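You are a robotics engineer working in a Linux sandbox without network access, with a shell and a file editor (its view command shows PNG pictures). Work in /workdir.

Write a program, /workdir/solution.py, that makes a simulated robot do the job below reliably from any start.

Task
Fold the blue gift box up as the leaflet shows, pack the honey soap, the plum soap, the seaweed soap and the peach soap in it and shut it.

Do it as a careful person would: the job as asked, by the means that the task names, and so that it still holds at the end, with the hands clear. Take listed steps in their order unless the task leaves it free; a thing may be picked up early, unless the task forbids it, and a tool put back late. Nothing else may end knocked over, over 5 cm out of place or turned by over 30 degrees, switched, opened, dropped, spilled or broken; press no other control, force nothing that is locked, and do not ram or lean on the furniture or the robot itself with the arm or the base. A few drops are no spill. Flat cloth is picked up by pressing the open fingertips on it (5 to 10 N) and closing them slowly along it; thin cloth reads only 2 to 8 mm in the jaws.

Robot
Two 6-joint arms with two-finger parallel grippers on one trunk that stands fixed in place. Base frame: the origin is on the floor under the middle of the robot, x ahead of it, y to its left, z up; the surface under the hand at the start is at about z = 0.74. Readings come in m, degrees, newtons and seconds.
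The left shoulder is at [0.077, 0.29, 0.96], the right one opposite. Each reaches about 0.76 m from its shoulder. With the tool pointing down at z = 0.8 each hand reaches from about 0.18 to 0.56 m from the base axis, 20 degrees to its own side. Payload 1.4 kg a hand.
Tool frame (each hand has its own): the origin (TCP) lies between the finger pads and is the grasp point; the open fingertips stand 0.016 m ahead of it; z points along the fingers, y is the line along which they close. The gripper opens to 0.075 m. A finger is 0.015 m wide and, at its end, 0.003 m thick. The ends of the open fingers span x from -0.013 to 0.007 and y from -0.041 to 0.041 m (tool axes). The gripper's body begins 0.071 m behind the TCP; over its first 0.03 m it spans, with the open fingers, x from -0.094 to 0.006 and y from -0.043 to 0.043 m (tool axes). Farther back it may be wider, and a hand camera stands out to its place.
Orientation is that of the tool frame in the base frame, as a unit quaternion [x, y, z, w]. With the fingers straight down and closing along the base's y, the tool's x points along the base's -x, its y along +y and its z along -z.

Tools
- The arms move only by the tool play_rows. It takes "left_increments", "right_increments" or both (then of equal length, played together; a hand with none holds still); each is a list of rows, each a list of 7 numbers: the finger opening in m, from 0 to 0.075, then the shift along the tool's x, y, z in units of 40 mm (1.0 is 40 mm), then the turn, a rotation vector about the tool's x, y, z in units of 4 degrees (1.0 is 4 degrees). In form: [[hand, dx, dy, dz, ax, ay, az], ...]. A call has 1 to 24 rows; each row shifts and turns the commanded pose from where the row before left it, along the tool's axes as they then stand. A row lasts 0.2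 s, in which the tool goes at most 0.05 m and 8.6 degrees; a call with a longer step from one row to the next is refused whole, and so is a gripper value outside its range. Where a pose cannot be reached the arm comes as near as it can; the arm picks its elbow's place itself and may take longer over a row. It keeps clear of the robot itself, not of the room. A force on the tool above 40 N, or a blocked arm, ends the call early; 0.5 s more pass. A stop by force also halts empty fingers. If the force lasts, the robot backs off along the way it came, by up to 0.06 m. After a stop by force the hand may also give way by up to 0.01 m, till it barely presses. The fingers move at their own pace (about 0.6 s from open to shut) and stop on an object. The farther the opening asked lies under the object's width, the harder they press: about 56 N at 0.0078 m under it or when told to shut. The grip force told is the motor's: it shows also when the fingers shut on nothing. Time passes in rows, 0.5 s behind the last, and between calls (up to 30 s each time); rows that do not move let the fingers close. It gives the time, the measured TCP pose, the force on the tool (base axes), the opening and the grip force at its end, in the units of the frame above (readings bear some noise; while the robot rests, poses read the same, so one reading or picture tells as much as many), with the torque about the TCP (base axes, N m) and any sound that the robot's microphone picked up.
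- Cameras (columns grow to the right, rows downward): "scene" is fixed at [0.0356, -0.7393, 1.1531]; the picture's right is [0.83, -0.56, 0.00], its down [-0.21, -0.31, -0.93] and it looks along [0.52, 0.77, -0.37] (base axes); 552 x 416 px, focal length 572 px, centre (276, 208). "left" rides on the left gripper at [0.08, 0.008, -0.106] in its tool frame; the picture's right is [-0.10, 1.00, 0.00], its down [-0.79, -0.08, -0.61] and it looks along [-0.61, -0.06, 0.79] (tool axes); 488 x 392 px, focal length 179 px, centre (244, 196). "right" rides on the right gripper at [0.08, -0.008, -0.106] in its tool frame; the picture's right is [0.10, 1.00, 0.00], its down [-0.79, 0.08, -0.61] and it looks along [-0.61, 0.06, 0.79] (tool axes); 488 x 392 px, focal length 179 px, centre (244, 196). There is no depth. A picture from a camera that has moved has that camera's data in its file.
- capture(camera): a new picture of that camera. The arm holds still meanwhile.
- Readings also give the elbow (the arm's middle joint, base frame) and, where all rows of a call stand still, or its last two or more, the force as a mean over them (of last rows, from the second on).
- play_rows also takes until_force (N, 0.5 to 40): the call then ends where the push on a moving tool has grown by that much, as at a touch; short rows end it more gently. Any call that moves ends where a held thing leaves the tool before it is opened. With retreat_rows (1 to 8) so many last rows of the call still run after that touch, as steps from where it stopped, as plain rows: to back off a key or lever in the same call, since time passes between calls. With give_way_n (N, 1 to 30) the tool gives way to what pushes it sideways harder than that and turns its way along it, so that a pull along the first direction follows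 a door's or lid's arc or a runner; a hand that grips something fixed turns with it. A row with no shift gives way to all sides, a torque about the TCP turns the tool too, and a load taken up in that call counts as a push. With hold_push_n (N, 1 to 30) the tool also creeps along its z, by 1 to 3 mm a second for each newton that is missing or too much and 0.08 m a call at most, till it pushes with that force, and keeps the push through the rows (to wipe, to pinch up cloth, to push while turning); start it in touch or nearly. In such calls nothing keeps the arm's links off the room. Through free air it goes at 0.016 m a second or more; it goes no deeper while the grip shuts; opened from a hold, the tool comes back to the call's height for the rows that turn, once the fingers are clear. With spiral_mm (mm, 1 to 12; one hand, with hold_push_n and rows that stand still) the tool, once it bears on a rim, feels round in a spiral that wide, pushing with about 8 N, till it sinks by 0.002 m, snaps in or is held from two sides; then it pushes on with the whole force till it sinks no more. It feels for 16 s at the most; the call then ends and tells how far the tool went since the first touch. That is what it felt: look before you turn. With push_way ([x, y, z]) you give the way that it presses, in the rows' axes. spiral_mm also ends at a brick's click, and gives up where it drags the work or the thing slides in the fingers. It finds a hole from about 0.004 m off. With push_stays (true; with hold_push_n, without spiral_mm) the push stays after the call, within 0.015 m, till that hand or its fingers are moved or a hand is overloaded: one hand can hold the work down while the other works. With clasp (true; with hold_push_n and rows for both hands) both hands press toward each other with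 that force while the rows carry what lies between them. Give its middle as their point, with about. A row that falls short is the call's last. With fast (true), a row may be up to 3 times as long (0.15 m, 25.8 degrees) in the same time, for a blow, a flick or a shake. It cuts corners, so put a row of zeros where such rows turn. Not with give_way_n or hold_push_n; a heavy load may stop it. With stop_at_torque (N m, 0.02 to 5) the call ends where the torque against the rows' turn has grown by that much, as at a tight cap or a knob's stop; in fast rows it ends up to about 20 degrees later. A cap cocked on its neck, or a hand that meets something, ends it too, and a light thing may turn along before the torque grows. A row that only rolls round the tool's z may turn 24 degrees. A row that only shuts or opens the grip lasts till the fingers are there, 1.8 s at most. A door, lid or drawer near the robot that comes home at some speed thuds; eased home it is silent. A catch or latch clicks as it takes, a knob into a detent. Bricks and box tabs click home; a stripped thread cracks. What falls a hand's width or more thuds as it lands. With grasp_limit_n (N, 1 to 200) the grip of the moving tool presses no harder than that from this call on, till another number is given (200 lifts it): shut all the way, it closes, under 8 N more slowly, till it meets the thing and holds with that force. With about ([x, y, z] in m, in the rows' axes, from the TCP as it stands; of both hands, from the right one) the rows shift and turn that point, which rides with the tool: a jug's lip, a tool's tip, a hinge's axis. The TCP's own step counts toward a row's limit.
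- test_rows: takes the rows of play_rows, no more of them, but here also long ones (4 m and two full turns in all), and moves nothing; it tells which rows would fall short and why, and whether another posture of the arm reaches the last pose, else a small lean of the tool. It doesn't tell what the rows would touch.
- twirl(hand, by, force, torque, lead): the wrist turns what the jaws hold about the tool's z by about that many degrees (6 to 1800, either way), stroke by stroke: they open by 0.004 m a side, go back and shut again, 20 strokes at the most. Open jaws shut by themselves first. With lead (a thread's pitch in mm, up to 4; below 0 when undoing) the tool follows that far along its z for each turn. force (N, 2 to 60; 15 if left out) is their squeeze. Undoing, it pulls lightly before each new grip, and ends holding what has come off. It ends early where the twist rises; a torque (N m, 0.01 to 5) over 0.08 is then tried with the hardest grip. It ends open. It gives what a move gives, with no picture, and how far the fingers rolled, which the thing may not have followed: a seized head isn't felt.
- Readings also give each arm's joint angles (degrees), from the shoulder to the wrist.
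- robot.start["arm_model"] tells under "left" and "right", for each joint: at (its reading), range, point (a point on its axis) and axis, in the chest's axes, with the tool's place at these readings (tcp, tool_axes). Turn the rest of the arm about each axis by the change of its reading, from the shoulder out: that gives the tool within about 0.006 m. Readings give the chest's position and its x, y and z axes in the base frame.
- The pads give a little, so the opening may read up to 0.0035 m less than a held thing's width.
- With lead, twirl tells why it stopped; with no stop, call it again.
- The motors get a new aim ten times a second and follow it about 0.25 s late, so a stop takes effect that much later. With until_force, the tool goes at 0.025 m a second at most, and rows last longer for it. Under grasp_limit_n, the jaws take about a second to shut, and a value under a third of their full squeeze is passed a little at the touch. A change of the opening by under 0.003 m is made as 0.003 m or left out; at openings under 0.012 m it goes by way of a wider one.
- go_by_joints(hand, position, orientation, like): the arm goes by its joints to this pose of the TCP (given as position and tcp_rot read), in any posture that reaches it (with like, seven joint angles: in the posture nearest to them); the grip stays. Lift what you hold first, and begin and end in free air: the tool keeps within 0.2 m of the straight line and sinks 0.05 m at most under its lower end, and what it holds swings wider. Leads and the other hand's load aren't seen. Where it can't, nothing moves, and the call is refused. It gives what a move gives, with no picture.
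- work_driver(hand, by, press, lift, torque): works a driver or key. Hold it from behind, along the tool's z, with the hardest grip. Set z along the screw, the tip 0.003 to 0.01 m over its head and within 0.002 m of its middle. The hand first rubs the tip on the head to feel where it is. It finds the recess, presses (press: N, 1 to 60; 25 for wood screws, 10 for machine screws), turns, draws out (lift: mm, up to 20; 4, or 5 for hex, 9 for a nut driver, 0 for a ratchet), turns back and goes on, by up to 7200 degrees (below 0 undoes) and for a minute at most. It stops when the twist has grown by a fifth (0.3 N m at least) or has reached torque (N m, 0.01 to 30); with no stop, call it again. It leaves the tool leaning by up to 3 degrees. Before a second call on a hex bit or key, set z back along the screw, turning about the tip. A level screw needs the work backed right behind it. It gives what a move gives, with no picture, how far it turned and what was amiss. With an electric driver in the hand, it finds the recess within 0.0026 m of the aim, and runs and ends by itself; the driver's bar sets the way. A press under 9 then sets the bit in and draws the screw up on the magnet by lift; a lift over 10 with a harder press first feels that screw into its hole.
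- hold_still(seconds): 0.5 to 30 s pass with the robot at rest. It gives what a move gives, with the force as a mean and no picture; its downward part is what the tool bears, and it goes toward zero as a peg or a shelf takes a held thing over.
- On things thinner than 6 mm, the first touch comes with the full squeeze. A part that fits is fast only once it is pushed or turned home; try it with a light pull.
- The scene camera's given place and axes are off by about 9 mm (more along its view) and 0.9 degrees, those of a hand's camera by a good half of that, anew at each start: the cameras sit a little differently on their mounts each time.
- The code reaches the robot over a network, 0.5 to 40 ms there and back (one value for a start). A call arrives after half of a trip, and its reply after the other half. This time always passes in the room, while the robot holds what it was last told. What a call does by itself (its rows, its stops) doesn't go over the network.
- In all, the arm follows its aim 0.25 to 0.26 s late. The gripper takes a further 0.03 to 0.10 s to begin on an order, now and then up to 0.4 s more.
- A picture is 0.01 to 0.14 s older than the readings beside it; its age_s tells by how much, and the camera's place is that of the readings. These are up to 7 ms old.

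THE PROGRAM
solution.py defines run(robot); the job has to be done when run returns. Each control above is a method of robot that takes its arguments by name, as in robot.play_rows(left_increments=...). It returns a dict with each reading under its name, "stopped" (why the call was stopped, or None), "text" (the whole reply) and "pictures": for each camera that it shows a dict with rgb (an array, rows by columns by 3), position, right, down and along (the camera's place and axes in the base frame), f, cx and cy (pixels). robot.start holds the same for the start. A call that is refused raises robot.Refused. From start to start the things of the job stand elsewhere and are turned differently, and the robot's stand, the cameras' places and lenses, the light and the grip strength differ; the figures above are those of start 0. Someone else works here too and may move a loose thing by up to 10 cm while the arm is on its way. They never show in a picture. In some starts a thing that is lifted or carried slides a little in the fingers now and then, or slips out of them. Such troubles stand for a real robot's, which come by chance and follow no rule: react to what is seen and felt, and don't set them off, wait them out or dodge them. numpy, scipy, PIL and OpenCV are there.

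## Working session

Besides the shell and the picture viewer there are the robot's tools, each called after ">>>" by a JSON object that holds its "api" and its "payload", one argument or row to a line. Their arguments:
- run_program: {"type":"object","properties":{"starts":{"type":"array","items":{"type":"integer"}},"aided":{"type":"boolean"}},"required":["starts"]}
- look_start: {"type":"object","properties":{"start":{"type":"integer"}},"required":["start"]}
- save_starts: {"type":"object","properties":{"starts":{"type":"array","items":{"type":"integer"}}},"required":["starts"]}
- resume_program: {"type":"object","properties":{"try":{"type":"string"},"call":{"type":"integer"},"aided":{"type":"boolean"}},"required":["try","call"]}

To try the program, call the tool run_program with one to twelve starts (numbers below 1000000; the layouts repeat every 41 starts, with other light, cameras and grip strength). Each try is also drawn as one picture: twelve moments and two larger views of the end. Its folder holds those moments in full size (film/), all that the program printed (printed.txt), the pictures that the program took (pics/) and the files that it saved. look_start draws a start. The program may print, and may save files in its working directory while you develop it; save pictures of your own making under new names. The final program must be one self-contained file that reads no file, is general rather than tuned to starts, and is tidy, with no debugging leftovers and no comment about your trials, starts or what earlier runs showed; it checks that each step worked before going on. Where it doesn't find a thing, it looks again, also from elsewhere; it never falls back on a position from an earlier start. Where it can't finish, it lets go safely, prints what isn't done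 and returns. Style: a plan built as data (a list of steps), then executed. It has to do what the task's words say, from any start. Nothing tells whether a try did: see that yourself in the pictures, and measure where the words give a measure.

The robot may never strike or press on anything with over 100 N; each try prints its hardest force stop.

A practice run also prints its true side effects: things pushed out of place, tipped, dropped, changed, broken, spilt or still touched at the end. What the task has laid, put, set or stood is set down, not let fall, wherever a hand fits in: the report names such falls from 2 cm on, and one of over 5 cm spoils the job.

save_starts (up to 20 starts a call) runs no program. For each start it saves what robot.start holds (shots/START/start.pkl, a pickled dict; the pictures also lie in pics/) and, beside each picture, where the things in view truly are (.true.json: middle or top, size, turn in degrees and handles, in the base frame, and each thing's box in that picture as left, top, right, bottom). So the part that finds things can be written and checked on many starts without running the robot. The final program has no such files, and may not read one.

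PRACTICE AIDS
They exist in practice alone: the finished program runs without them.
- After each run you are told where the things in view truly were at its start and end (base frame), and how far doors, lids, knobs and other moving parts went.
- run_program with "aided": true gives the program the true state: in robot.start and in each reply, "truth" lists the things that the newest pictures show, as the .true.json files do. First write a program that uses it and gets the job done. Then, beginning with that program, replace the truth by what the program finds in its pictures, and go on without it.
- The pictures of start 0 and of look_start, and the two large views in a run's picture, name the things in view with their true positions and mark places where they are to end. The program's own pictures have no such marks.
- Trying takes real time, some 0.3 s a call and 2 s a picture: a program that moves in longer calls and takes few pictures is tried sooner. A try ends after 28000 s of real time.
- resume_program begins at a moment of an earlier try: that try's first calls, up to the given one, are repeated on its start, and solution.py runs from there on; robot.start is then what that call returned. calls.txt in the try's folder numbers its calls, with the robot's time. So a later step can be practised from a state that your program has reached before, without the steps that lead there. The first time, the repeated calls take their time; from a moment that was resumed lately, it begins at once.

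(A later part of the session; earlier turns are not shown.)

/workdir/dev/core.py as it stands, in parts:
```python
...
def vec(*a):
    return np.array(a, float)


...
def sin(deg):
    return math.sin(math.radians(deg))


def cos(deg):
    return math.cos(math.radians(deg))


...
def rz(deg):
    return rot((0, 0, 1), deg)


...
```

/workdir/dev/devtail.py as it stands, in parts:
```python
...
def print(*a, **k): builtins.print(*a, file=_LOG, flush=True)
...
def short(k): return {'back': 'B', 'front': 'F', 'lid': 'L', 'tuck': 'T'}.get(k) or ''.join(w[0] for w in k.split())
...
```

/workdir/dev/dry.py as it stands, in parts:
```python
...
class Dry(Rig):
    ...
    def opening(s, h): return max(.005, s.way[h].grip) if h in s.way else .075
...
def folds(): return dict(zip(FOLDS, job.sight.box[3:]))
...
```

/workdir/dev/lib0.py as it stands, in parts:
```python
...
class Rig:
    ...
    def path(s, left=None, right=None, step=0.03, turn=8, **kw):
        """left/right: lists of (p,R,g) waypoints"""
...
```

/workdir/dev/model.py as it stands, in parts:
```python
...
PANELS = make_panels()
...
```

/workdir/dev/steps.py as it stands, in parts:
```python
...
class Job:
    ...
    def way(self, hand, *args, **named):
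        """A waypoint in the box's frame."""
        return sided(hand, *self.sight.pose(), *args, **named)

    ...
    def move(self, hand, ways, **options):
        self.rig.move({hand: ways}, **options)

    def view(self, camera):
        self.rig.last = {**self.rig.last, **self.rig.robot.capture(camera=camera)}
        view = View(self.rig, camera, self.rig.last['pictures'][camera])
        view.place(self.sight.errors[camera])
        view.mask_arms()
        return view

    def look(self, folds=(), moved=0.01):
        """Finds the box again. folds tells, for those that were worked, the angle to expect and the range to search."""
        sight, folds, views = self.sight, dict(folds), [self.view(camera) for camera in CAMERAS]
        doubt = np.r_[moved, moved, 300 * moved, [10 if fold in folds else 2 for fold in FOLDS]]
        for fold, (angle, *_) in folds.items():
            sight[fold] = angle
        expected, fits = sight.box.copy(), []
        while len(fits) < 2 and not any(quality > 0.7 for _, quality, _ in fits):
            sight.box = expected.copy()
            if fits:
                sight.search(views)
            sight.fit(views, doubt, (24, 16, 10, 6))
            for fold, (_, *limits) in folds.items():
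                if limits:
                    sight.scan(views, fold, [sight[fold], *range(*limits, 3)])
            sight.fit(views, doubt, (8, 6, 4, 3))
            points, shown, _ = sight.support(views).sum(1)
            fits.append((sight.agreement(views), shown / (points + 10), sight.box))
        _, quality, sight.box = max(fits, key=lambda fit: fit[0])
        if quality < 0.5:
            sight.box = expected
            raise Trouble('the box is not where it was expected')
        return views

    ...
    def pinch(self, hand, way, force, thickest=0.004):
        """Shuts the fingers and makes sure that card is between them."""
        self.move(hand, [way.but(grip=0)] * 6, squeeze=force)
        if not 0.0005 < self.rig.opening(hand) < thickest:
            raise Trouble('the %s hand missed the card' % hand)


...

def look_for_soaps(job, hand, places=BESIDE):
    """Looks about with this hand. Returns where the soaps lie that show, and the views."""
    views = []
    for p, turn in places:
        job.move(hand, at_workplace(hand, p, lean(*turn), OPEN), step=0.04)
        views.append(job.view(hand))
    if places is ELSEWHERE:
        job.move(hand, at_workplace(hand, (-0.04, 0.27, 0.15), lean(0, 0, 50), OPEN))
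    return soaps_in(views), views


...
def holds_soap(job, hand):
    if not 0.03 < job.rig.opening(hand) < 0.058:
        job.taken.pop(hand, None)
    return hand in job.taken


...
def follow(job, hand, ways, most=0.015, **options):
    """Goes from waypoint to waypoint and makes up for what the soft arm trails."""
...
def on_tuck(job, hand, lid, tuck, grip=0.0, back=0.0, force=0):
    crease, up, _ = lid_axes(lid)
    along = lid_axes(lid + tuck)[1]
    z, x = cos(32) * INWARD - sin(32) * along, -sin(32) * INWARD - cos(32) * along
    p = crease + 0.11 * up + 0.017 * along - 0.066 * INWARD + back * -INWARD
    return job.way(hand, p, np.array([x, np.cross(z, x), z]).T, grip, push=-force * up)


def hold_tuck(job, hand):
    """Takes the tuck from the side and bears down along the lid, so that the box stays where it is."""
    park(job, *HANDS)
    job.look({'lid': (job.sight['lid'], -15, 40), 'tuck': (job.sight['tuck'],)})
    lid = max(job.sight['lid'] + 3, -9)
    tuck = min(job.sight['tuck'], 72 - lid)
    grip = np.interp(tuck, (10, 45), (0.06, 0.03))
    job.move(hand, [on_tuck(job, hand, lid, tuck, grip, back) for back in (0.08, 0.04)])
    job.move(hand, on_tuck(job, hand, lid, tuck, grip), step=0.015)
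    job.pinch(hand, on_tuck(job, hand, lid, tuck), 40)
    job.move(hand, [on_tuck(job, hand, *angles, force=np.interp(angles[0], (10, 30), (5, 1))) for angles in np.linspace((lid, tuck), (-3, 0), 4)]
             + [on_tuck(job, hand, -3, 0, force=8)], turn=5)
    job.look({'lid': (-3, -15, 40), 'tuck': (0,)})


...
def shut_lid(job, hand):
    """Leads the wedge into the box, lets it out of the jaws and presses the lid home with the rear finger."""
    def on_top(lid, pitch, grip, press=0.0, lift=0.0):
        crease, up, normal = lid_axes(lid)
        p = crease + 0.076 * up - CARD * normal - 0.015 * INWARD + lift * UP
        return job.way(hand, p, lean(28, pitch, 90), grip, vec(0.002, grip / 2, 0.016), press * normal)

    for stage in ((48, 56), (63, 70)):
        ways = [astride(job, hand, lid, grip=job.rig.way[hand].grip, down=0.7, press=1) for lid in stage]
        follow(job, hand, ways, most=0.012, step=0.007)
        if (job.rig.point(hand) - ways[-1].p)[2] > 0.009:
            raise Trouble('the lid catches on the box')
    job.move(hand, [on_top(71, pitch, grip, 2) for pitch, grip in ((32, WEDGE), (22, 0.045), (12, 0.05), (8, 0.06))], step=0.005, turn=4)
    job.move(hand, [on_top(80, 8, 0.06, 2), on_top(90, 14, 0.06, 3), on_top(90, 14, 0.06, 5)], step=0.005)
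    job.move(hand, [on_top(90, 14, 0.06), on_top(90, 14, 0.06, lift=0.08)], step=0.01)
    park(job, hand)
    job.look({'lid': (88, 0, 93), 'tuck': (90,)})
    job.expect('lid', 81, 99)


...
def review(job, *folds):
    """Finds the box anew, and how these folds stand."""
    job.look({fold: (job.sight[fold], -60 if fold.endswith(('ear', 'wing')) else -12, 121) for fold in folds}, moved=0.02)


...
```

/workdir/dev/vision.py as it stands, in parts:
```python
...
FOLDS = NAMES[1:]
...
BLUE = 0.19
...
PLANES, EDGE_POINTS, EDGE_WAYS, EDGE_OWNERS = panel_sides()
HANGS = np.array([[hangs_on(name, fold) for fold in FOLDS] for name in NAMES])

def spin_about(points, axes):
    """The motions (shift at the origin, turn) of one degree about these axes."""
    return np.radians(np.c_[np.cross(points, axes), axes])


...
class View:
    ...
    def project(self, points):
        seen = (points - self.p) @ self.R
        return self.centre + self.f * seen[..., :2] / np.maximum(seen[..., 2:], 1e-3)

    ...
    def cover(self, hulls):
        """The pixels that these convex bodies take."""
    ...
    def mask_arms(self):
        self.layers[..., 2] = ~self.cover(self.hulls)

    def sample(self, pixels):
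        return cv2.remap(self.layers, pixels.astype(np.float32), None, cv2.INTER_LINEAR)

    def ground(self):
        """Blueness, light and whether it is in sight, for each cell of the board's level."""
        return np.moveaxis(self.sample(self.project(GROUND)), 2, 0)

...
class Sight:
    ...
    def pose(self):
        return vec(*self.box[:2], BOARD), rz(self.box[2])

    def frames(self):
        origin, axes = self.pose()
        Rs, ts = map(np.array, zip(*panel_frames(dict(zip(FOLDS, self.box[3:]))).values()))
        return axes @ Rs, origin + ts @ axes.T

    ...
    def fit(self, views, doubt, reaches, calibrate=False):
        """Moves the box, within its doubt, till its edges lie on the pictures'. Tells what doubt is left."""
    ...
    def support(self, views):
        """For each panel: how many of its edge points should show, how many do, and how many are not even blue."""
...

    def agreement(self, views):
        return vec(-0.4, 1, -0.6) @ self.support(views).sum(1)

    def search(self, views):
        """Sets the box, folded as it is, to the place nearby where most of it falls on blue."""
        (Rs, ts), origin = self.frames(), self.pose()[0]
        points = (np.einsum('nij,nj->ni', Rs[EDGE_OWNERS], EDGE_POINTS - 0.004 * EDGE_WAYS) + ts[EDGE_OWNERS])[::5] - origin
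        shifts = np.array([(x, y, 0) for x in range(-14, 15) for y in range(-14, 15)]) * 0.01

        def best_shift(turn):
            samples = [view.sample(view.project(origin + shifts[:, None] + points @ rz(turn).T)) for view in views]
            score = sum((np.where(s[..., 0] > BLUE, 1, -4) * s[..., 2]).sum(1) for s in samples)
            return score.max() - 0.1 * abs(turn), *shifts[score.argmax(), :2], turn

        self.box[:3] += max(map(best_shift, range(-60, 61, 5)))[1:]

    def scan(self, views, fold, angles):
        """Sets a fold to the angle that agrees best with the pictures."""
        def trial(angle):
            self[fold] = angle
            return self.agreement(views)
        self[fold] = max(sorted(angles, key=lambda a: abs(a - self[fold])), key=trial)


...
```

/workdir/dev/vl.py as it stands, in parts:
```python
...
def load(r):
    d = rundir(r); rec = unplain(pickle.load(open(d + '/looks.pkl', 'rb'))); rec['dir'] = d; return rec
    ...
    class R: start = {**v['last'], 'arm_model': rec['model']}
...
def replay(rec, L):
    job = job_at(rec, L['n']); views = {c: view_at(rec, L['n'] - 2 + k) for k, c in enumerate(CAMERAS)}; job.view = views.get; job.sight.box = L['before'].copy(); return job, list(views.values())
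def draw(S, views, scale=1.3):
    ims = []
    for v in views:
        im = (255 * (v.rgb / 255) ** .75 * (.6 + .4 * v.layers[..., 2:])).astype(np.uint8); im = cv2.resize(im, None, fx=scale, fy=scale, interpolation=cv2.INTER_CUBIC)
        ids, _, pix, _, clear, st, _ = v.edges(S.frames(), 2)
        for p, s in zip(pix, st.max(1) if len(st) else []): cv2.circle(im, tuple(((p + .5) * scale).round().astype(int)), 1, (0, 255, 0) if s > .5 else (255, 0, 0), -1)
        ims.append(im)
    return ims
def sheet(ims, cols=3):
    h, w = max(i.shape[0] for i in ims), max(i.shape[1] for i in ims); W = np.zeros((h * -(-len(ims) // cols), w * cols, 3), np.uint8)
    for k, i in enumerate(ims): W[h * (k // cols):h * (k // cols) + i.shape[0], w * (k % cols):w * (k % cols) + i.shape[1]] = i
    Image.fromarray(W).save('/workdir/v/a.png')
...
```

```bash
cd /workdir; python - <<'E'
p='/workdir/dev/steps.py'; s=open(p).read()
def rep(a,b):
    global s
    assert s.count(a)==1,(a,s.count(a)); s=s.replace(a,b)
rep("    if not 0.03 < job.rig.opening(hand) < 0.058:\n","    if job.rig.way[hand].grip or not 0.03 < job.rig.opening(hand) < 0.058:\n")
rep('''    job.move(hand, [on_tuck(job, hand, lid, tuck, grip, back) for back in (0.08, 0.04)])
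    job.move(hand, on_tuck(job, hand, lid, tuck, grip), step=0.015)
    job.pinch(hand, on_tuck(job, hand, lid, tuck), 40)
''','''    job.move(hand, on_tuck(job, hand, lid, tuck, grip, 0.08))
    follow(job, hand, [on_tuck(job, hand, lid, tuck, grip, back) for back in (0.05, 0.025, 0)], most=0.02, step=0.015)
    job.pinch(hand, job.rig.way[hand], 40)
''')
rep('''        expected, fits = sight.box.copy(), []
        while len(fits) < 2 and not any(quality > 0.7 for _, quality, _ in fits):
            sight.box = expected.copy()
            if fits:
                sight.search(views)
            sight.fit(views, doubt, (24, 16, 10, 6))
            for fold, (_, *limits) in folds.items():
                if limits:
                    sight.scan(views, fold, [sight[fold], *range(*limits, 3)])
            sight.fit(views, doubt, (8, 6, 4, 3))
''','''        expected, fits, ranges = sight.box.copy(), [], {fold: limits for fold, (_, *limits) in folds.items() if limits}
        while len(fits) < 2 and not any(quality > 0.7 for _, quality, _ in fits):
            sight.box = expected.copy()
            if fits:
                sight.search(views, ranges)
                sight.scan(views, ranges)
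            sight.fit(views, doubt, (24, 16, 10, 6))
            sight.scan(views, ranges)
            sight.fit(views, doubt, (8, 6, 4, 3))
''')
open(p,'w').write(s)
p='/workdir/dev/vision.py'; s=open(p).read()
rep('''    def search(self, views):
        """Sets the box, folded as it is, to the place nearby where most of it falls on blue."""
        (Rs, ts), origin = self.frames(), self.pose()[0]
        points = (np.einsum('nij,nj->ni', Rs[EDGE_OWNERS], EDGE_POINTS - 0.004 * EDGE_WAYS) + ts[EDGE_OWNERS])[::5] - origin
''','''    def search(self, views, unsure):
        """Sets the box to the place nearby where most of it falls on blue. What hangs on the unsure folds does not count."""
        (Rs, ts), origin = self.frames(), self.pose()[0]
        sure = ~(HANGS[EDGE_OWNERS] & [fold in unsure for fold in FOLDS]).any(1)
        points = (np.einsum('nij,nj->ni', Rs[EDGE_OWNERS], EDGE_POINTS - 0.004 * EDGE_WAYS) + ts[EDGE_OWNERS])[sure][::4] - origin
''')
rep('''    def scan(self, views, fold, angles):
        """Sets a fold to the angle that agrees best with the pictures."""
        def trial(angle):
            self[fold] = angle
            return self.agreement(views)
        self[fold] = max(sorted(angles, key=lambda a: abs(a - self[fold])), key=trial)
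''','''    def scan(self, views, ranges):
        """Sets folds, one by one, to the angle in their range that agrees best with the pictures."""
        def trial(angle):
            self[fold] = angle
            return self.agreement(views)

        for fold, limits in ranges.items():
            self[fold] = max(sorted([self[fold], *range(*limits, 3)], key=lambda a: abs(a - self[fold])), key=trial)
''')
open(p,'w').write(s)
E
cat dev/vl.py; grep -E "L#.*review" runs/093_start9/log.txt runs/093_start4/log.txt | cut -c1-200; grep -h -E "(hold_tuck:1430|hold_front:1187|hold_ear:12..|raise_back:10..|pinch_front:11..) .*g[01]\." runs/093*/log.txt | awk '{k=$2" "$3; match($0,/e\[[^]]*\]/); a[k]=a[k] substr($0,RSTART+1,RLENGTH-1)} END{for(k in a) print k,a[k]}' | tr -s ' ' | sort | cut -c1-200
```

```text
"""vl.py run call [call..]: draws the model after the look that ended at that call; exec for rebuild()"""
import sys, glob, pickle, numpy as np
from PIL import Image
exec(''.join(open('/workdir/dev/%s.py' % p).read() for p in ['core', 'model', 'vision', 'steps']))
_t = open('/workdir/dev/devtail.py').read(); exec(_t[_t.index('def fold_name'):_t.index('class Proxy')]); exec(_t[_t.index('def unplain'):_t.index('def caller')])
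np.set_printoptions(precision=3, suppress=True, linewidth=200)
def rundir(r): return sorted(glob.glob('/workdir/runs/%s*' % r))[0] if r != 'last' else sorted(glob.glob('/workdir/runs/*'))[-1]
def load(r):
    d = rundir(r); rec = unplain(pickle.load(open(d + '/looks.pkl', 'rb'))); rec['dir'] = d; return rec
def picture(rec, n): return np.array(Image.open('%s/v%d.png' % (rec['dir'], n)).convert('RGB'))
def job_at(rec, n):
    v = rec['views'][n]
    class R: start = {**v['last'], 'arm_model': rec['model']}
    job = Job(R()); job.sight.errors = dict(v['errors'])
    for h in HANDS: job.rig.arm[h].errors = v['errors'][h][6:]
    return job
def view_at(rec, n):
    v = rec['views'][n]; job = job_at(rec, n); view = View(job.rig, v['camera'], {**v['pic'], 'rgb': picture(rec, n)}); view.place(v['errors'][v['camera']]); view.mask_arms(); return view
def replay(rec, L):
    job = job_at(rec, L['n']); views = {c: view_at(rec, L['n'] - 2 + k) for k, c in enumerate(CAMERAS)}; job.view = views.get; job.sight.box = L['before'].copy(); return job, list(views.values())
def draw(S, views, scale=1.3):
    ims = []
    for v in views:
        im = (255 * (v.rgb / 255) ** .75 * (.6 + .4 * v.layers[..., 2:])).astype(np.uint8); im = cv2.resize(im, None, fx=scale, fy=scale, interpolation=cv2.INTER_CUBIC)
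        ids, _, pix, _, clear, st, _ = v.edges(S.frames(), 2)
        for p, s in zip(pix, st.max(1) if len(st) else []): cv2.circle(im, tuple(((p + .5) * scale).round().astype(int)), 1, (0, 255, 0) if s > .5 else (255, 0, 0), -1)
        ims.append(im)
    return ims
def sheet(ims, cols=3):
    h, w = max(i.shape[0] for i in ims), max(i.shape[1] for i in ims); W = np.zeros((h * -(-len(ims) // cols), w * cols, 3), np.uint8)
    for k, i in enumerate(ims): W[h * (k // cols):h * (k // cols) + i.shape[0], w * (k % cols):w * (k % cols) + i.shape[1]] = i
    Image.fromarray(W).save('/workdir/v/a.png')
if __name__ == '__main__' and len(sys.argv) > 2 and sys.argv[0].endswith('vl.py'):
    rec = load(sys.argv[1]); ims = []
    for n in sys.argv[2:]:
        L = next(L for L in rec['looks'] if L['n'] == int(n)); job, views = replay(rec, L)
        try: job.look(L['folds'], **L['options'])
        except Trouble as e: print(e)
        print(n, job.sight.box[:3], {short(f): (round(job.sight[f]), round(L['truth'][f]) if f in L['truth'] else None) for f in FOLDS}); ims += draw(job.sight, views, 1.0)
    sheet(ims)
runs/093_start9/log.txt:  L#487 t751 review:1566 (396 4 -2.2) [-82.5   8.8  -3.2] q0.00/1 L=-3 T=84 lw=91 rw=85 !L -3/28 !T 84/1
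runs/093_start9/log.txt:  L#503 t769 review:1566 (396 4 -2.2) [-82.5   8.8  -3.2] q0.00/1 L=-3 T=84 lw=91 rw=85 !L -3/28 !T 84/1
runs/093_start9/log.txt:  L#519 t786 review:1566 (396 4 -2.2) [-82.5   8.8  -3.2] q0.00/1 L=-3 T=84 lw=91 rw=85 !L -3/28 !T 84/1
runs/093_start4/log.txt:  L#357 t568 review:1566 (388 -11 2.6) [ 104.3 -220.9   77.6] TILT 80 q0.00/1 L=-11 lo=91 lt=18 li=108 !lt 18/2 !lo 91/50 !li 108/63
runs/093_start4/log.txt:  L#373 t586 review:1566 (388 -11 2.6) [ 104.3 -220.9   77.6] TILT 80 q0.00/1 L=-11 lo=91 lt=18 li=108 !lt 18/2 !lo 91/50 !li 108/63
runs/093_start4/log.txt:  L#389 t603 review:1566 (388 -11 2.6) [ 104.3 -220.9   77.6] TILT 80 q0.00/1 L=-11 lo=91 lt=18 li=108 !lt 18/2 !lo 91/50 !li 108/63
hold_ear:1250 l [-4 0 -4][-3 -2 -1][-2 -1 -3][-3 -1 -4][-3 -1 -1][ 1 -2 3][-3 -2 -1][-4 -1 -1][-8 -1 -1][-5 0 -3]
hold_ear:1251 l [-8 1 -9][-7 -2 -7][-1 -1 -6][-4 1 -8][-7 0 -7][-1 -4 -1][-6 3 -7][-4 0 -5][-7 1 -6][-5 1 -8]
hold_front:1187 l [-4 1 0][-1 -1 1][-1 1 1][-1 1 -2][-2 1 -1][-1 -2 -1][-2 0 -2][1 1 0][ 0 -1 2][-2 3 -2][-4 -1 0][-3 -1 -2][-7 5 -2][-5 -2 -1][ 1 0 -1][-2 -1 -2]
hold_front:1187 r [-1 -1 0][-1 0 1][ 0 2 -1][-2 2 0][-3 0 -1][-1 1 1][-3 1 -3][1 3 0][-1 3 2][ 0 -1 -1]
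hold_tuck:1430 l [ 1 2 -4][ 0 2 -1][ 0 -1 -3][1 2 0][-1 1 -4][0 2 0][ 0 2 -2][ -3 2 -14]
hold_tuck:1430 r [ 2 0 -1][ 1 -1 -1][ 0 -1 -1][ 0 -2 0][-1 -1 -1][1 0 0][ 0 -1 -1][1 0 0]
pinch_front:1112 l [-1 1 -3][-1 -2 1][-2 -1 0][-2 -1 2][-5 -2 -1][ 0 -1 4][-3 0 -1][-3 -3 -1][-5 -4 -1][ 0 -1 0]
pinch_front:1113 l [-6 1 0][-4 -1 -3][-5 0 1][-5 -1 -2][-7 -4 -2][-3 -1 4][-6 0 -4][-5 -3 1][-9 0 -1][-5 -1 0]
pinch_front:1117 r [-1 2 1][ 0 -1 2][3 3 3][1 4 3][0 2 0][1 4 4][0 4 2][3 5 3][0 2 4][3 1 1]
pinch_front:1119 r [1 3 5][1 2 3][1 5 3][-1 5 1][1 5 5][1 5 3][-1 6 3][2 3 4][-1 5 3][2 2 2]
pinch_front:1123 r [-6 1 0][-1 0 -2][0 1 0][-2 2 0][-4 4 -3][-4 2 -2][-1 0 -3][ 0 -1 -1][1 2 0][ 0 0 -1]
raise_back:1089 r [-2 3 1][-4 4 -1][-2 5 0][-1 6 0][-3 6 -3][-1 3 1][-4 5 -1][0 4 1][-2 5 0][1 3 1]
raise_back:1090 r [-6 -1 -8][-6 -1 -9][-5 -1 -9][-5 0 -7][-6 0 -9][-5 -3 -6][ -7 -1 -11][-4 -2 -8][-6 1 -9][-3 0 -6]
```

```bash
cd /workdir; grep -E "park:1001 l|NOTE.*(force|held)|look_for_soaps:[0-9]* l" runs/093_start9/log.txt | sed -E 's/ g[0-9].*//; s/park:1001//; s/look_for_soaps/ls/' | tr -s ' ' | cut -c1-120 | paste - - | head -40; dev/L 093_start9 24 | cut -c1-170 | head -20; python dev/vl.py 093_start9 487
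```

```text
 m#26 ls:860 l [ 27 266 170] e[ 0 -2 -5] F[-1 0 2]	 m#28 ls:860 l [-33 267 170] e[ 1 0 -5] F[-1 0 2]
 m#30 ls:860 l [-114 248 150] e[3 2 1] F[ 0 0 -1]	 m#41 ls:860 l [ 27 266 170] e[-3 0 -6] F[-1 0 2]
 m#43 ls:860 l [-33 267 170] e[-1 1 -4] F[0 0 2]	 m#45 ls:860 l [-114 248 150] e[3 3 1] F[ 0 0 -1]
 m#47 l [ -4 197 160] e[ 0 1 -2] F[0 0 1]	 m#113 l [ 49 236 160] e[-1 -3 -7] F[-1 1 3]
 m#114 l [ 49 236 160] e[-1 -3 -7] F[-1 1 3]	 m#183 l [ 43 237 160] e[-1 -2 -3] F[0 1 2]
 m#209 l [ 48 239 160] e[-2 -3 -5] F[-1 1 2]	 m#242 l [ 51 239 160] e[-1 -4 -3] F[-1 1 1]
 m#252 l [ 51 238 160] e[-2 -3 -4] F[-1 1 2]	 m#261 l [ 48 240 160] e[-4 0 -7] F[-1 1 3]
 NOTE 298 stopped in row 7 (right hand): the held thing left the tool; the commanded pose is now the measured one	 m#303 l [ 59 235 160] e[-1 -2 -7] F[0 0 3]
 NOTE 324 stopped in row 5 (left hand): the force on the tool passed its limit at 40 N (the readings are from after the 	 NOTE 327 stopped in row 6 (left hand): the force on the tool passed its limit at 40 N (the readings are from after the 
 NOTE 329 stopped in row 10 (left hand): the held thing left the tool; the commanded pose is now the measured one	 m#334 l [ 55 242 160] e[-4 1 -7] F[1 0 2]
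 m#338 ls:860 l [ 60 308 170] e[-1 1 -6] F[ 0 -1 2]	 m#340 ls:860 l [ 0 306 170] e[-3 2 -4] F[ 1 -1 2]
 m#342 ls:860 l [-79 285 150] e[-1 3 2] F[ 1 -1 -2]	 m#382 ls:860 l [ 61 308 170] e[ -2 -1 -10] F[0 0 4]
 m#384 ls:860 l [ 1 307 170] e[-2 3 -6] F[ 1 -1 2]	 m#386 ls:860 l [-79 286 150] e[0 3 3] F[ 1 -1 -2]
 m#426 l [ 33 238 160] e[-4 2 -7] F[1 0 2]	 m#448 l [ 26 239 160] e[-2 1 -5] F[1 0 2]
 m#479 l [ 29 238 160] e[-3 1 -6] F[ 1 -1 2]	 m#500 l [ 29 238 160] e[-1 2 -6] F[1 0 2]
 m#511 l [ 29 238 160] e[-3 1 -7] F[1 0 2]	 m#532 l [ 29 238 160] e[-3 3 -7] F[ 1 -1 2]
== 093_start9
STEP 24 seat_side right #292
  m#293 seat_side:1309 r [-26 -94  64] e[-7  0 -5] F[  0   2 -21] g33.5/0.1 
  m#294 seat_side:1310 r [-26 -94  69] e[-1 -1  0] F[ 1  0 -1] g5.7/27.1 
  m#295 seat_side:1315 r [-26 -94  64] e[-6 -5 -5] F[  0   0 -22] g12.0/1.1 
  m#296 seat_side:1317 r [-26 -94  64] e[-6 -3 -4] F[  0  -1 -22] g13.3/7.6 
   NOTE 297 heard: click, click
  m#297 seat_side:1317 r [-26 -94  64] e[-5 -1 -5] F[ -1  -1 -20] g12.6/5.5 
   NOTE 298 stopped in row 7 (right hand): the held thing left the tool; the commanded pose is now the measured one
  m#299 seat_side:1319 r [-26 -94  64] e[-1 -2 -3] F[-1  0 -1] g11.7/0.0 
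the box is not where it was expected
487 [ 0.396  0.004 -2.243] {'F': (91, None), 'B': (92, None), 'L': (-3, 28), 'T': (84, 1), 'lo': (89, 90), 'lt': (89, 93), 'li': (91, 86), 'lfe': (89, None), 'lbe': (90, None), 'lw': (91, 88), 'ro': (88, 90), 'rt': (87, 90), 'ri': (89, 90), 'rfe': (90, None), 'rbe': (90, None), 'rw': (85, 90)}
```

```bash
cd /workdir; cat > /tmp/t.py <<'E'
exec(open('/workdir/dev/vl.py').read())
rec=load('093_start9'); L=next(L for L in rec['looks'] if L['n']==487); job,views=replay(rec,L); S=job.sight
ranges={f:l[1:] for f,l in L['folds'].items()}; print(ranges, L['box']['centre'], L['box']['yaw']+90)
doubt=np.r_[.02,.02,6,[10 if f in ranges else 2 for f in FOLDS]]
def show(t): c=S.support(views).sum(1); print(t,S.box[:3],[round(S[f]) for f in ranges],c.round(),S.agreement(views))
S.search(views,ranges); show('search'); ims=draw(S,views,1.0)
S.scan(views,ranges); show('scan')
S.fit(views,doubt,(24,16,10,6)); show('fit')
S.scan(views,ranges); show('scan')
S.fit(views,doubt,(8,6,4,3)); show('fit'); sheet(ims+draw(S,views,1.0))
E
python /tmp/t.py
```

```text
{'lid': (-12, 121), 'tuck': (-12, 121), 'left wing': (-60, 121), 'right wing': (-60, 121)} [0.479, -0.005, 0.75] 1.0
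search [  0.536   0.104 -27.243] [-3, 84, 91, 85] [649. 166. 273.] -257.67308298647407
scan [  0.536   0.104 -27.243] [114, 102, -54, 72] [452. 149. 113.] -99.45508111119271
fit [  0.542   0.072 -26.465] [138, 102, -54, 75] [498. 181. 147.] -106.18510274738075
scan [  0.542   0.072 -26.465] [111, 102, -15, 96] [459. 173. 141.] -95.11773265600206
fit [  0.54    0.076 -25.419] [110, 102, -15, 96] [471. 186. 138.] -85.56890511214733
```

View /workdir/v/a.png

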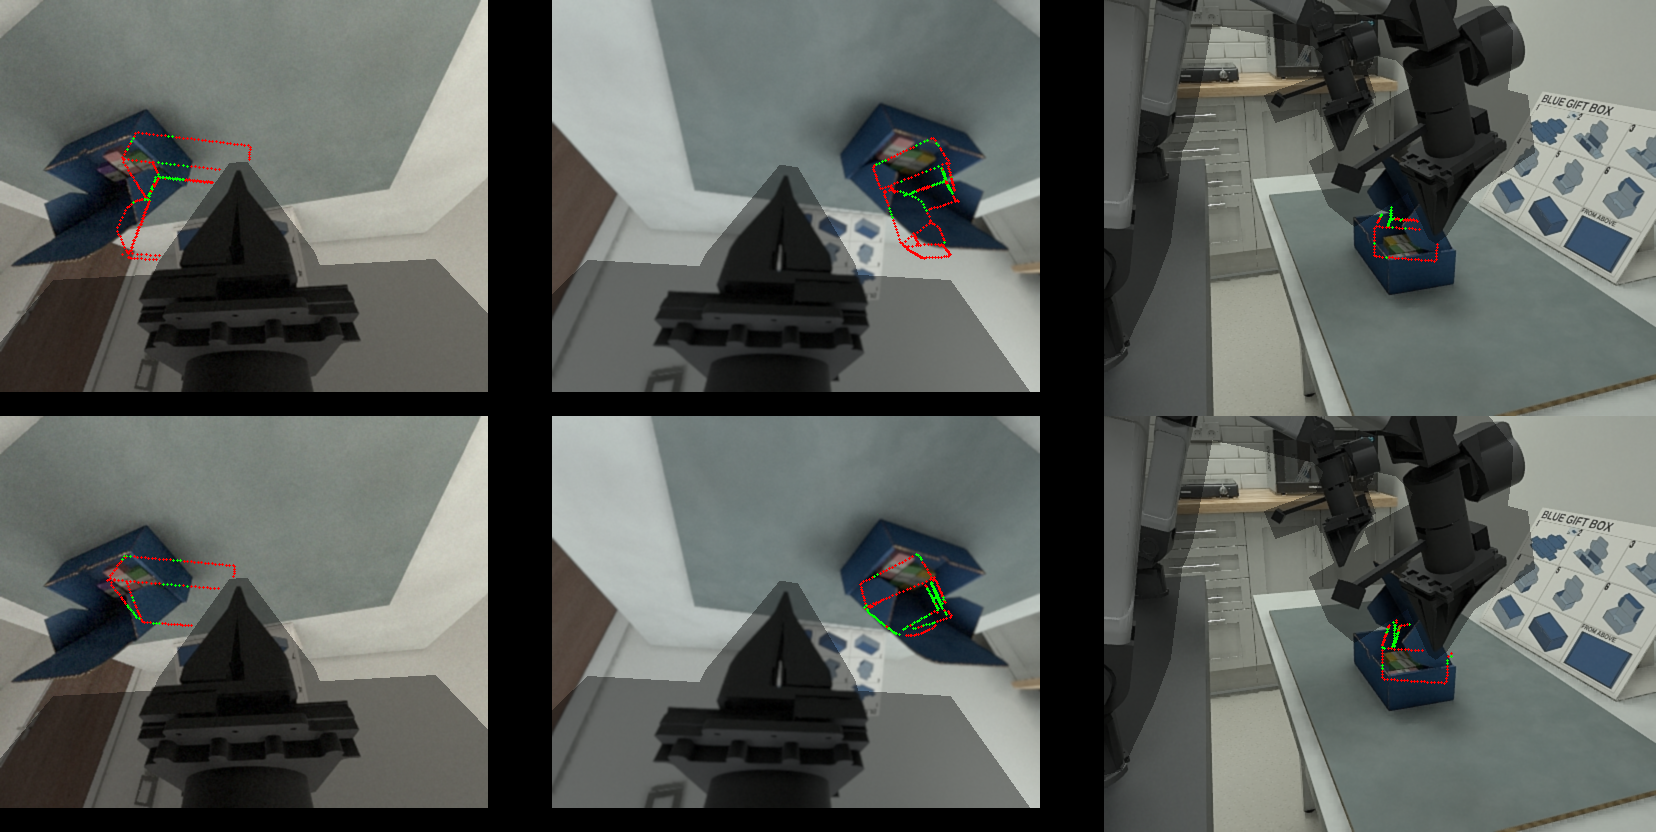

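```bash
cd /workdir; python - <<'E'
p='/workdir/dev/vision.py'; s=open(p).read()
def rep(a,b):
    global s
    assert s.count(a)==1,(a,s.count(a)); s=s.replace(a,b)
rep('''    def sample(self, pixels):
        return cv2.remap(self.layers, pixels.astype(np.float32), None, cv2.INTER_LINEAR)
''','''    def sample(self, pixels, layers=None):
        return cv2.remap(self.layers if layers is None else layers, pixels.astype(np.float32), None, cv2.INTER_LINEAR)

    def silhouette(self):
        """1 where the picture is blue or enclosed by blue, 0 elsewhere."""
        blue = cv2.medianBlur((self.layers[..., 0] * self.layers[..., 2] > BLUE).astype(np.uint8), 5)
        blue = cv2.morphologyEx(blue, cv2.MORPH_CLOSE, np.ones((15, 15)))
        return cv2.fillPoly(blue, cv2.findContours(blue, cv2.RETR_EXTERNAL, cv2.CHAIN_APPROX_SIMPLE)[0], 1)
''')
rep('''        shifts = np.array([(x, y, 0) for x in range(-14, 15) for y in range(-14, 15)]) * 0.01

        def best_shift(turn):
            samples = [view.sample(view.project(origin + shifts[:, None] + points @ rz(turn).T)) for view in views]
            score = sum((np.where(s[..., 0] > BLUE, 1, -4) * s[..., 2]).sum(1) for s in samples)
''','''        shifts = np.array([(x, y, 0) for x in range(-14, 15) for y in range(-14, 15)]) * 0.01
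        votes = {view: (view.silhouette() - np.float32(0.7)) * view.layers[..., 2] for view in views}

        def best_shift(turn):
            score = sum(view.sample(view.project(origin + shifts[:, None] + points @ rz(turn).T), votes[view]).sum(1) for view in views)
''')
rep("score.max() - 0.1 * abs(turn)","score.max() - 0.03 * abs(turn)")
open(p,'w').write(s)
E
cat > dev/stress.py <<'E'
"""stress.py run: displaces the prior of recorded looks and sees whether the look finds the box"""
import os; os.environ['OMP_NUM_THREADS']='1'; os.environ['OPENBLAS_NUM_THREADS']='1'
exec(open('/workdir/dev/vl.py').read()); from multiprocessing import Pool; import time
cv2.setNumThreads(0)
def one(d):
    rec=load(os.path.basename(d)+'/'); rng=np.random.default_rng(1); out=[]; n=0; T=0
    for L in rec['looks'][int(sys.argv[3])::int(sys.argv[2])]:
        job,views=replay(rec,L); a=rng.uniform(0,360); r=rng.uniform(.04,.1); job.sight.box[:3]=L['after'][:3]+(r*cos(a),r*sin(a),rng.uniform(-25,25)); n+=1; t=time.process_time()
        try: job.look(L['folds'],**L['options']); e=(job.sight.box-L['after']); bad=max(np.linalg.norm(e[:2])/.005,abs(e[2])/2.5,abs(e[3:]).max()/12)>1 and 'WRONG%s'%np.r_[e[:2]*1000,e[2],abs(e[3:]).max()].round()
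        except Trouble: bad='lost'
        T=max(T,time.process_time()-t)
        if bad: out.append('%d:%s:%s'%(L['n'],L['who'].split(':')[0],bad))
    return '%s %d/%d %.1fs %s'%(os.path.basename(d),n-len(out),n,T,' '.join(out))
with Pool() as p: print('\n'.join(p.map(one,sorted(glob.glob('/workdir/runs/%s*'%sys.argv[1])))))
E
sed -i "s|def rundir(r): return |def rundir(r): return '/workdir/runs/' + r.strip('/') if glob.glob('/workdir/runs/' + r) else |" dev/vl.py
python /tmp/t.py; nproc; time python dev/stress.py 093 3 0
```

```text
{'lid': (-12, 121), 'tuck': (-12, 121), 'left wing': (-60, 121), 'right wing': (-60, 121)} [0.479, -0.005, 0.75] 1.0
search [0.476 0.004 2.757] [-3, 84, 91, 85] [1061.  545.  370.] -101.7827350754291
scan [0.476 0.004 2.757] [96, 93, 91, 99] [576. 437.  94.] 150.00302764475344
fit [0.477 0.    1.296] [95, 94, 91, 99] [652. 507.  68.] 205.15867869891224
scan [0.477 0.    1.296] [95, 93, 75, 75] [668. 515.  68.] 207.04232371784747
fit [0.477 0.    1.275] [94, 91, 79, 78] [648. 500.  64.] 202.11245747059584
2
093_start1 9/11 1.5s 181:fold_ear:WRONG[-0.  1. -0. 32.] 390:stow:lost
093_start10 13/13 1.5s 
093_start12 13/15 2.5s 296:hold_ear:lost 466:stow:lost
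093_start2 12/13 4.5s 280:roll_side:WRONG[15. -9.  7.  6.]
093_start21 11/14 2.2s 169:pinch_front:WRONG[-1.  1. -0. 14.] 272:fold_ear:WRONG[ 1.  2.  1. 13.] 480:hold_tuck:lost
093_start26 18/21 3.5s 260:pinch_front:lost 349:fold_ear:lost 378:fold_ear:lost
093_start4 10/11 5.2s 373:review:lost
093_start5 10/13 4.5s 279:roll_side:WRONG[16.  9. -9.  8.] 386:stow:lost 473:hold_tuck:lost
093_start8 13/14 3.0s 260:hold_ear:WRONG[6. 7. 3. 4.]
093_start9 10/13 9.6s 397:stow:lost 458:hold_tuck:lost 487:review:WRONG[81. -4.  4. 98.]
real	1m43.872s
user	2m49.251s
sys	0m6.285s
```

```bash
cd /workdir; cat > dev/relook.py <<'E'
"""relook.py run: redoes all recorded looks with the present code and lists where they differ"""
import os; os.environ['OMP_NUM_THREADS']='1'; os.environ['OPENBLAS_NUM_THREADS']='1'
exec(open('/workdir/dev/vl.py').read()); from multiprocessing import Pool; import time
cv2.setNumThreads(0)
def one(d):
    rec=load(os.path.basename(d)+'/'); out=[]; T=0; E=[]
    for L in rec['looks']:
        if not any(len(l)>1 for l in L['folds'].values()): continue
        job,views=replay(rec,L); t=time.process_time()
        try: job.look(L['folds'],**L['options'])
        except Trouble: out.append('%d:lost'%L['n']); continue
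        T=max(T,time.process_time()-t)
        for f in L['folds']:
            old,new,true=L['after'][3+FOLDS.index(f)],job.sight[f],L['truth'].get(f,np.nan); E.append((old-true,new-true))
            if abs(old-new)>4 or abs(new-true)>16: out.append('%d:%s:%s %.0f>%.0f/%.0f'%(L['n'],L['who'].split(':')[0],short(f),old,new,true))
    return '%s %.1fs %s %s'%(os.path.basename(d),T,np.nanmean(np.abs(E),0).round(1),'  '.join(out))
with Pool() as p: print('\n'.join(p.map(one,sorted(glob.glob('/workdir/runs/%s*'%sys.argv[1])))))
E
python - <<'E'
p='/workdir/dev/vision.py'; s=open(p).read()
def rep(a,b):
    global s
    assert s.count(a)==1,(a,s.count(a)); s=s.replace(a,b)
a=s.index("    def silhouette(self):"); b=s.index("    def ground(self):"); s=s[:a]+s[b:]
rep('''        self.layers[..., 2] = ~self.cover(self.hulls)
''','''        """Rules out what the arms hide. Of the rest, what is blue or enclosed by blue makes the silhouette."""
        free = self.layers[..., 2] = ~self.cover(self.hulls)
        blue = cv2.medianBlur((free & (self.layers[..., 0] > BLUE)).astype(np.uint8), 5)
        blue = cv2.morphologyEx(blue, cv2.MORPH_CLOSE, np.ones((11, 11)))
        self.silhouette = free & (cv2.fillPoly(blue, cv2.findContours(blue, cv2.RETR_EXTERNAL, cv2.CHAIN_APPROX_SIMPLE)[0], 1) > 0)
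''')
rep("view.silhouette() -","view.silhouette -")
rep('''    def agreement(self, views):
        return vec(-0.4, 1, -0.6) @ self.support(views).sum(1)
''','''    def left_over(self, views):
        """How much of the silhouettes the box does not cover, in square centimetres."""
        panels = [t + np.array(panel[3]) @ R[:, :2].T for panel, R, t in zip(PANELS.values(), *self.frames())]
        return sum(np.count_nonzero(view.silhouette & ~view.cover(panels)) * (100 * np.linalg.norm(self.pose()[0] - view.p) / view.f) ** 2
                   for view in views)

    def agreement(self, views):
        return vec(-0.4, 1, -0.6) @ self.support(views).sum(1) - 0.2 * self.left_over(views)
''')
open(p,'w').write(s)
E
python /tmp/t.py; time python dev/relook.py 093
```

```text
{'lid': (-12, 121), 'tuck': (-12, 121), 'left wing': (-60, 121), 'right wing': (-60, 121)} [0.479, -0.005, 0.75] 1.0
search [0.476 0.004 2.757] [-3, 84, 91, 85] [1061.  545.  370.] -162.60055908314564
scan [0.476 0.004 2.757] [96, 93, 91, 99] [576. 437.  94.] 15.222556408145522
fit [0.477 0.    1.296] [95, 94, 91, 99] [652. 507.  68.] 73.06349743345461
scan [0.477 0.    1.296] [95, 93, 75, 75] [668. 515.  68.] 74.94714245238984
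fit [0.477 0.    1.275] [94, 91, 79, 78] [648. 500.  64.] 70.39574578107386
093_start1 1.7s [1.6 1.6] 
093_start10 1.8s [1.4 1.4] 
093_start12 1.6s [1.5 1.7] 
093_start2 1.7s [1.6 1.6] 
093_start21 1.8s [2. 2.] 
093_start26 1.8s [1.7 1.7] 
093_start4 1.8s [1.3 1.3] 357:lost  373:lost  389:lost
093_start5 1.8s [1.4 1.2] 
093_start8 1.8s [3.1 3. ] 171:fold_back:rw 85>85/44
093_start9 11.4s [ 9.4 13.2] 487:review:L -3>94/28  487:review:T 84>84/1  487:review:lw 91>79/88  487:review:rw 85>78/90  503:review:L -3>86/28  503:review:T 84>90/1  503:review:lw 91>73/88  503:review:rw 85>73/90  519:review:L -3>86/28  519:review:T 84>90/1  519:review:lw 91>73/88  519:review:rw 85>73/90
real	2m24.981s
user	3m50.107s
sys	0m1.080s
```

```bash
cd /workdir; python - <<'E'
p='/workdir/dev/vision.py'; s=open(p).read()
def rep(a,b):
    global s
    assert s.count(a)==1,(a,s.count(a)); s=s.replace(a,b)
rep('''    def agreement(self, views):
        return vec(-0.4, 1, -0.6) @ self.support(views).sum(1) - 0.2''','''    def agreement(self, views, unsure=()):
        return vec(-0.4, 1, -0.6) @ self.support(views) @ sure_panels(unsure) - 0.2''')
rep("        sure = ~(HANGS[EDGE_OWNERS] & [fold in unsure for fold in FOLDS]).any(1)\n","        sure = sure_panels(unsure)[EDGE_OWNERS]\n")
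rep('''def spin_about(''','''def sure_panels(unsure):
    """Which panels hang on none of these folds."""
    return ~(HANGS & [fold in unsure for fold in FOLDS]).any(1)


def spin_about(''')
rep(" What hangs on the unsure folds does not count.","")
rep('''    def scan(self, views, ranges):
        """Sets folds, one by one, to the angle in their range that agrees best with the pictures."""
        def trial(angle):
            self[fold] = angle
            return self.agreement(views)

        for fold, limits in ranges.items():
''','''    def scan(self, views, ranges, unsure=()):
        """Sets folds, one by one, to the angle in their range that agrees best with the pictures."""
        def trial(angle):
            self[fold] = angle
            return self.agreement(views, unsure)

        for fold, limits in ranges.items():
            unsure = set(unsure) - {fold}
''')
open(p,'w').write(s)
p='/workdir/dev/steps.py'; s=open(p).read()
rep('''                sight.search(views, ranges)
                sight.scan(views, ranges)
''','''                sight.search(views, folds)
                sight.scan(views, ranges, folds)
''')
rep("def look(self, folds=(), moved=0.01):","def look(self, folds=(), moved=0.01, enough=0.7):")
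rep("any(quality > 0.7 for","any(quality > enough for")
rep("else -12, 121) for fold in folds}, moved=0.02)","else -12, 121) for fold in folds}, moved=0.02, enough=1)")
rep("job.look({'lid': (88, 0, 93), 'tuck': (90,)})","job.look({'lid': (88, -12, 93), 'tuck': (90, 0, 121)}, enough=1)")
open(p,'w').write(s)
E
sed -i "0,/S.scan(views,ranges)/s//S.scan(views,ranges,ranges)/" /tmp/t.py; python /tmp/t.py; dev/L 093_start8 33 36 | grep -v -E "look_for_soaps" | cut -c1-130; dev/L 093_start1 36 | cut -c1-150 | head -14
```

```text
{'lid': (-12, 121), 'tuck': (-12, 121), 'left wing': (-60, 121), 'right wing': (-60, 121)} [0.479, -0.005, 0.75] 1.0
search [0.476 0.004 2.757] [-3, 84, 91, 85] [1061.  545.  370.] -162.60055908314564
scan [0.476 0.004 2.757] [96, 93, 91, 99] [576. 437.  94.] 15.222556408145522
fit [0.477 0.    1.296] [95, 94, 91, 99] [652. 507.  68.] 73.06349743345464
scan [0.477 0.    1.296] [95, 93, 75, 75] [668. 515.  68.] 74.94714245238984
fit [0.477 0.    1.275] [94, 91, 79, 78] [648. 500.  64.] 70.39574578107386
== 093_start8
STEP 33 pack honey #336
  m#343 pick:951 l [234 253  74] e[-6  1 -3] F[0 0 0] g75.0/0.1 
  m#345 follow:1008 l [238 252  39] e[0 0 2] F[ 1  0 -1] g75.0/0.1 
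  m#346 follow:1008 l [238 253   2] e[0 2 4] F[ 1 -1 -1] g75.0/0.1 
  m#347 pick:967 l [238 253   2] e[0 1 4] F[ 1  0 -1] g53.8/12.3 
  m#348 pick:968 l [238 253  72] e[-4  1 -8] F[0 0 2] g53.8/12.6 
  m#349 stow:1372 l [ 1 61 81] e[2 3 0] F[ 0 -1 -1] g53.8/12.6 
  L#352 t569 stow:1376 (385 1 -0.3) [-5.3 -8.9 -2.3] q0.86/710
  m#353 follow:1008 l [ 1 61 61] e[1 2 0] F[ 0  0 -1] g53.8/12.8 
  m#354 follow:1008 l [ 0 60 35] e[-1  2 -1] F[ 0  0 -1] g53.8/12.6 
  m#355 set_down:977 l [ 0 60 11] e[-2  3  3] F[ 1 -1 -6] g53.8/13.1 
  m#356 set_down:979 l [ 0 60 94] e[-3  1 -4] F[0 0 1] g63.7/0.0 
  m#358 stow:1389 l [-13 249  90] e[-1  1  0] F[0 0 0] g63.7/0.0 
  soap [ 2. 54. 11.] 0.0 0
STEP 34 pack plum #370
  m#377 pick:951 r [  85 -302   74] e[-2 -1  1] F[ 0  0 -1] g75.0/0.0 
  m#379 follow:1008 r [  85 -301   39] e[ 2 -1  4] F[ 0  0 -2] g75.0/0.1 
  m#380 follow:1008 r [  84 -300    1] e[ 1 -1  4] F[ 0  0 -1] g75.0/0.0 
  m#381 pick:967 r [  84 -300    1] e[ 0 -1  1] F[0 0 0] g53.8/14.6 
  m#382 pick:968 r [  84 -300   71] e[-3 -1 -4] F[0 0 2] g53.8/14.5 
  m#383 stow:1372 r [  1 -61  81] e[ 0 -2 -1] F[0 0 0] g53.8/13.7 
  L#386 t605 stow:1376 (376 7 0.0) [-7.5 -9.6 -2. ] q0.88/564
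  m#387 follow:1008 r [  1 -61  61] e[ 0 -3 -3] F[0 0 1] g53.8/14.1 
  m#388 follow:1008 r [  1 -59  37] e[1 0 3] F[ 0  0 -1] g53.8/14.5 
  m#389 set_down:977 r [  1 -59  13] e[0 0 0] F[ 0  0 -2] g53.8/13.7 
  m#390 set_down:979 r [  1 -59  94] e[ 1 -2 -5] F[-1  0  2] g63.7/0.1 
  m#392 stow:1389 r [  -3 -256   90] e[-1 -1  0] F[0 0 0] g63.7/0.0 
  soap [  3. -59.  11.] -1.0 0
STEP 35 pack seaweed #392
  m#399 pick:951 l [ 84 366  74] e[-1  1  3] F[ 0  0 -1] g74.6/0.0 
  m#401 follow:1008 l [ 91 368  30] e[-1  1  2] F[ 0  0 -1] g74.6/0.0 
  m#402 follow:1008 l [ 92 367  -7] e[-1  2  9] F[ 1  0 -4] g74.6/0.1 
  m#403 pick:967 l [ 92 367  -7] e[-1  4  8] F[ 1 -1 -4] g53.6/13.1 
  m#404 pick:968 l [ 92 367  63] e[-5  3 -5] F[ 1 -1  1] g53.6/14.1 
  m#406 stow:1372 l [ 1 20 81] e[-2  2 -1] F[0 0 0] g53.6/14.2 
  L#409 t634 stow:1376 (378 8 -0.5) [-6.2 -8.6 -2.5] q0.84/580
  m#410 follow:1008 l [ 1 20 61] e[-1  4 -4] F[0 0 1] g53.6/13.9 
  m#411 follow:1008 l [ 2 17 38] e[1 1 1] F[0 0 0] g53.6/13.3 
  m#412 set_down:977 l [ 2 17 14] e[ 0  1 13] F[ 2  0 -8] g53.8/14.1 
  m#413 set_down:979 l [  2  17 107] e[-1  3 -5] F[ 0 -1  1] g63.6/0.2 
  m#415 stow:1389 l [-13 249  90] e[ 2  1 -1] F[0 0 0] g63.6/0.0 
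  soap [-1. 19. 19.] 0.0 33
STEP 36 pack peach #415
  m#422 pick:951 r [  10 -367   74] e[2 1 4] F[ 0  0 -2] g74.6/0.2 
  m#424 follow:1008 r [  12 -371   30] e[2 1 3] F[ 0  0 -2] g74.6/0.1 
  m#425 follow:1008 r [  11 -371   -7] e[1 0 6] F[ 1  0 -4] g74.6/0.1 
  m#426 pick:967 r [  11 -371   -7] e[ 2 -2  7] F[ 1  0 -4] g53.6/16.0 
  m#427 pick:968 r [  11 -371   63] e[-3 -1 -4] F[0 0 2] g53.6/15.4 
  m#428 stow:1372 r [  1 -61  81] e[-1  1  0] F[0 0 0] g53.6/15.4 
  L#431 t663 stow:1376 (377 9 0.1) [-7.4 -7.9 -1.9] q0.82/406
  m#432 follow:1008 r [  1 -61  61] e[1 0 1] F[0 0 0] g53.6/15.9 
  m#433 follow:1008 r [  0 -61  34] e[0 0 2] F[ 0  0 -1] g53.6/15.5 
  m#434 set_down:977 r [  0 -61  10] e[ 0  1 17] F[  3   1 -10] g53.6/15.7 
  m#435 set_down:979 r [  0 -61 107] e[ 0 -2 -2] F[0 0 1] g63.6/0.0 
  m#437 stow:1389 r [ -11 -251   90] e[4 1 0] F[0 0 0] g63.6/0.1 
  soap [  1. -64.  29.] -1.0 0
== 093_start1
STEP 36 pack peach #396
  m#397 look_for_soaps:860 r [  67 -308  170] e[3 0 2] F[0 0 0] g74.8/0.0 
  m#399 look_for_soaps:860 r [   7 -307  170] e[ 2 -1 -1] F[0 0 1] g74.8/0.1 
  m#401 look_for_soaps:860 r [ -73 -286  150] e[ 2 -1 -1] F[0 0 0] g74.8/0.1 
  m#402 pick:951 r [ -73 -286  150] e[ 2 -1 -1] F[0 0 0] g74.8/0.1 
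FAILED Trouble('the right hand cannot reach [ 0.585 -0.486  0.85 ]') [('pack', 1361), ('set_aside', 911)]
  END #405 lt=86 li=93 lo=90 F=89 ro=90 rt=87 ri=92 rw=-7 L=-17 [[0.404, -0.008, 0.75], -90.0, 0]
Trying to pack the peach soap, the right hand cannot reach [ 0.585 -0.486  0.85 ].
  m#406 bear:995 r [ -73 -286  150] e[ 2 -1 -1] F[0 0 0] g74.8/0.0 
  m#407 let_go:1552 r [ -73 -286  150] e[ 2 -1 -1] F[0 0 0] g74.8/0.1 
  m#408 back_off:991 r [ -69 -286  240] e[ 1 -2 -1] F[1 0 0] g74.8/0.0 
  m#409 let_go:1558 r [ -69 -286  240] e[ 1 -1 -1] F[1 0 0] g74.8/0.0 
  m#410 park:1001 r [  38 -237  160] e[ 0 -1  2] F[ 0  0 -1] g0.0/0.1 
```

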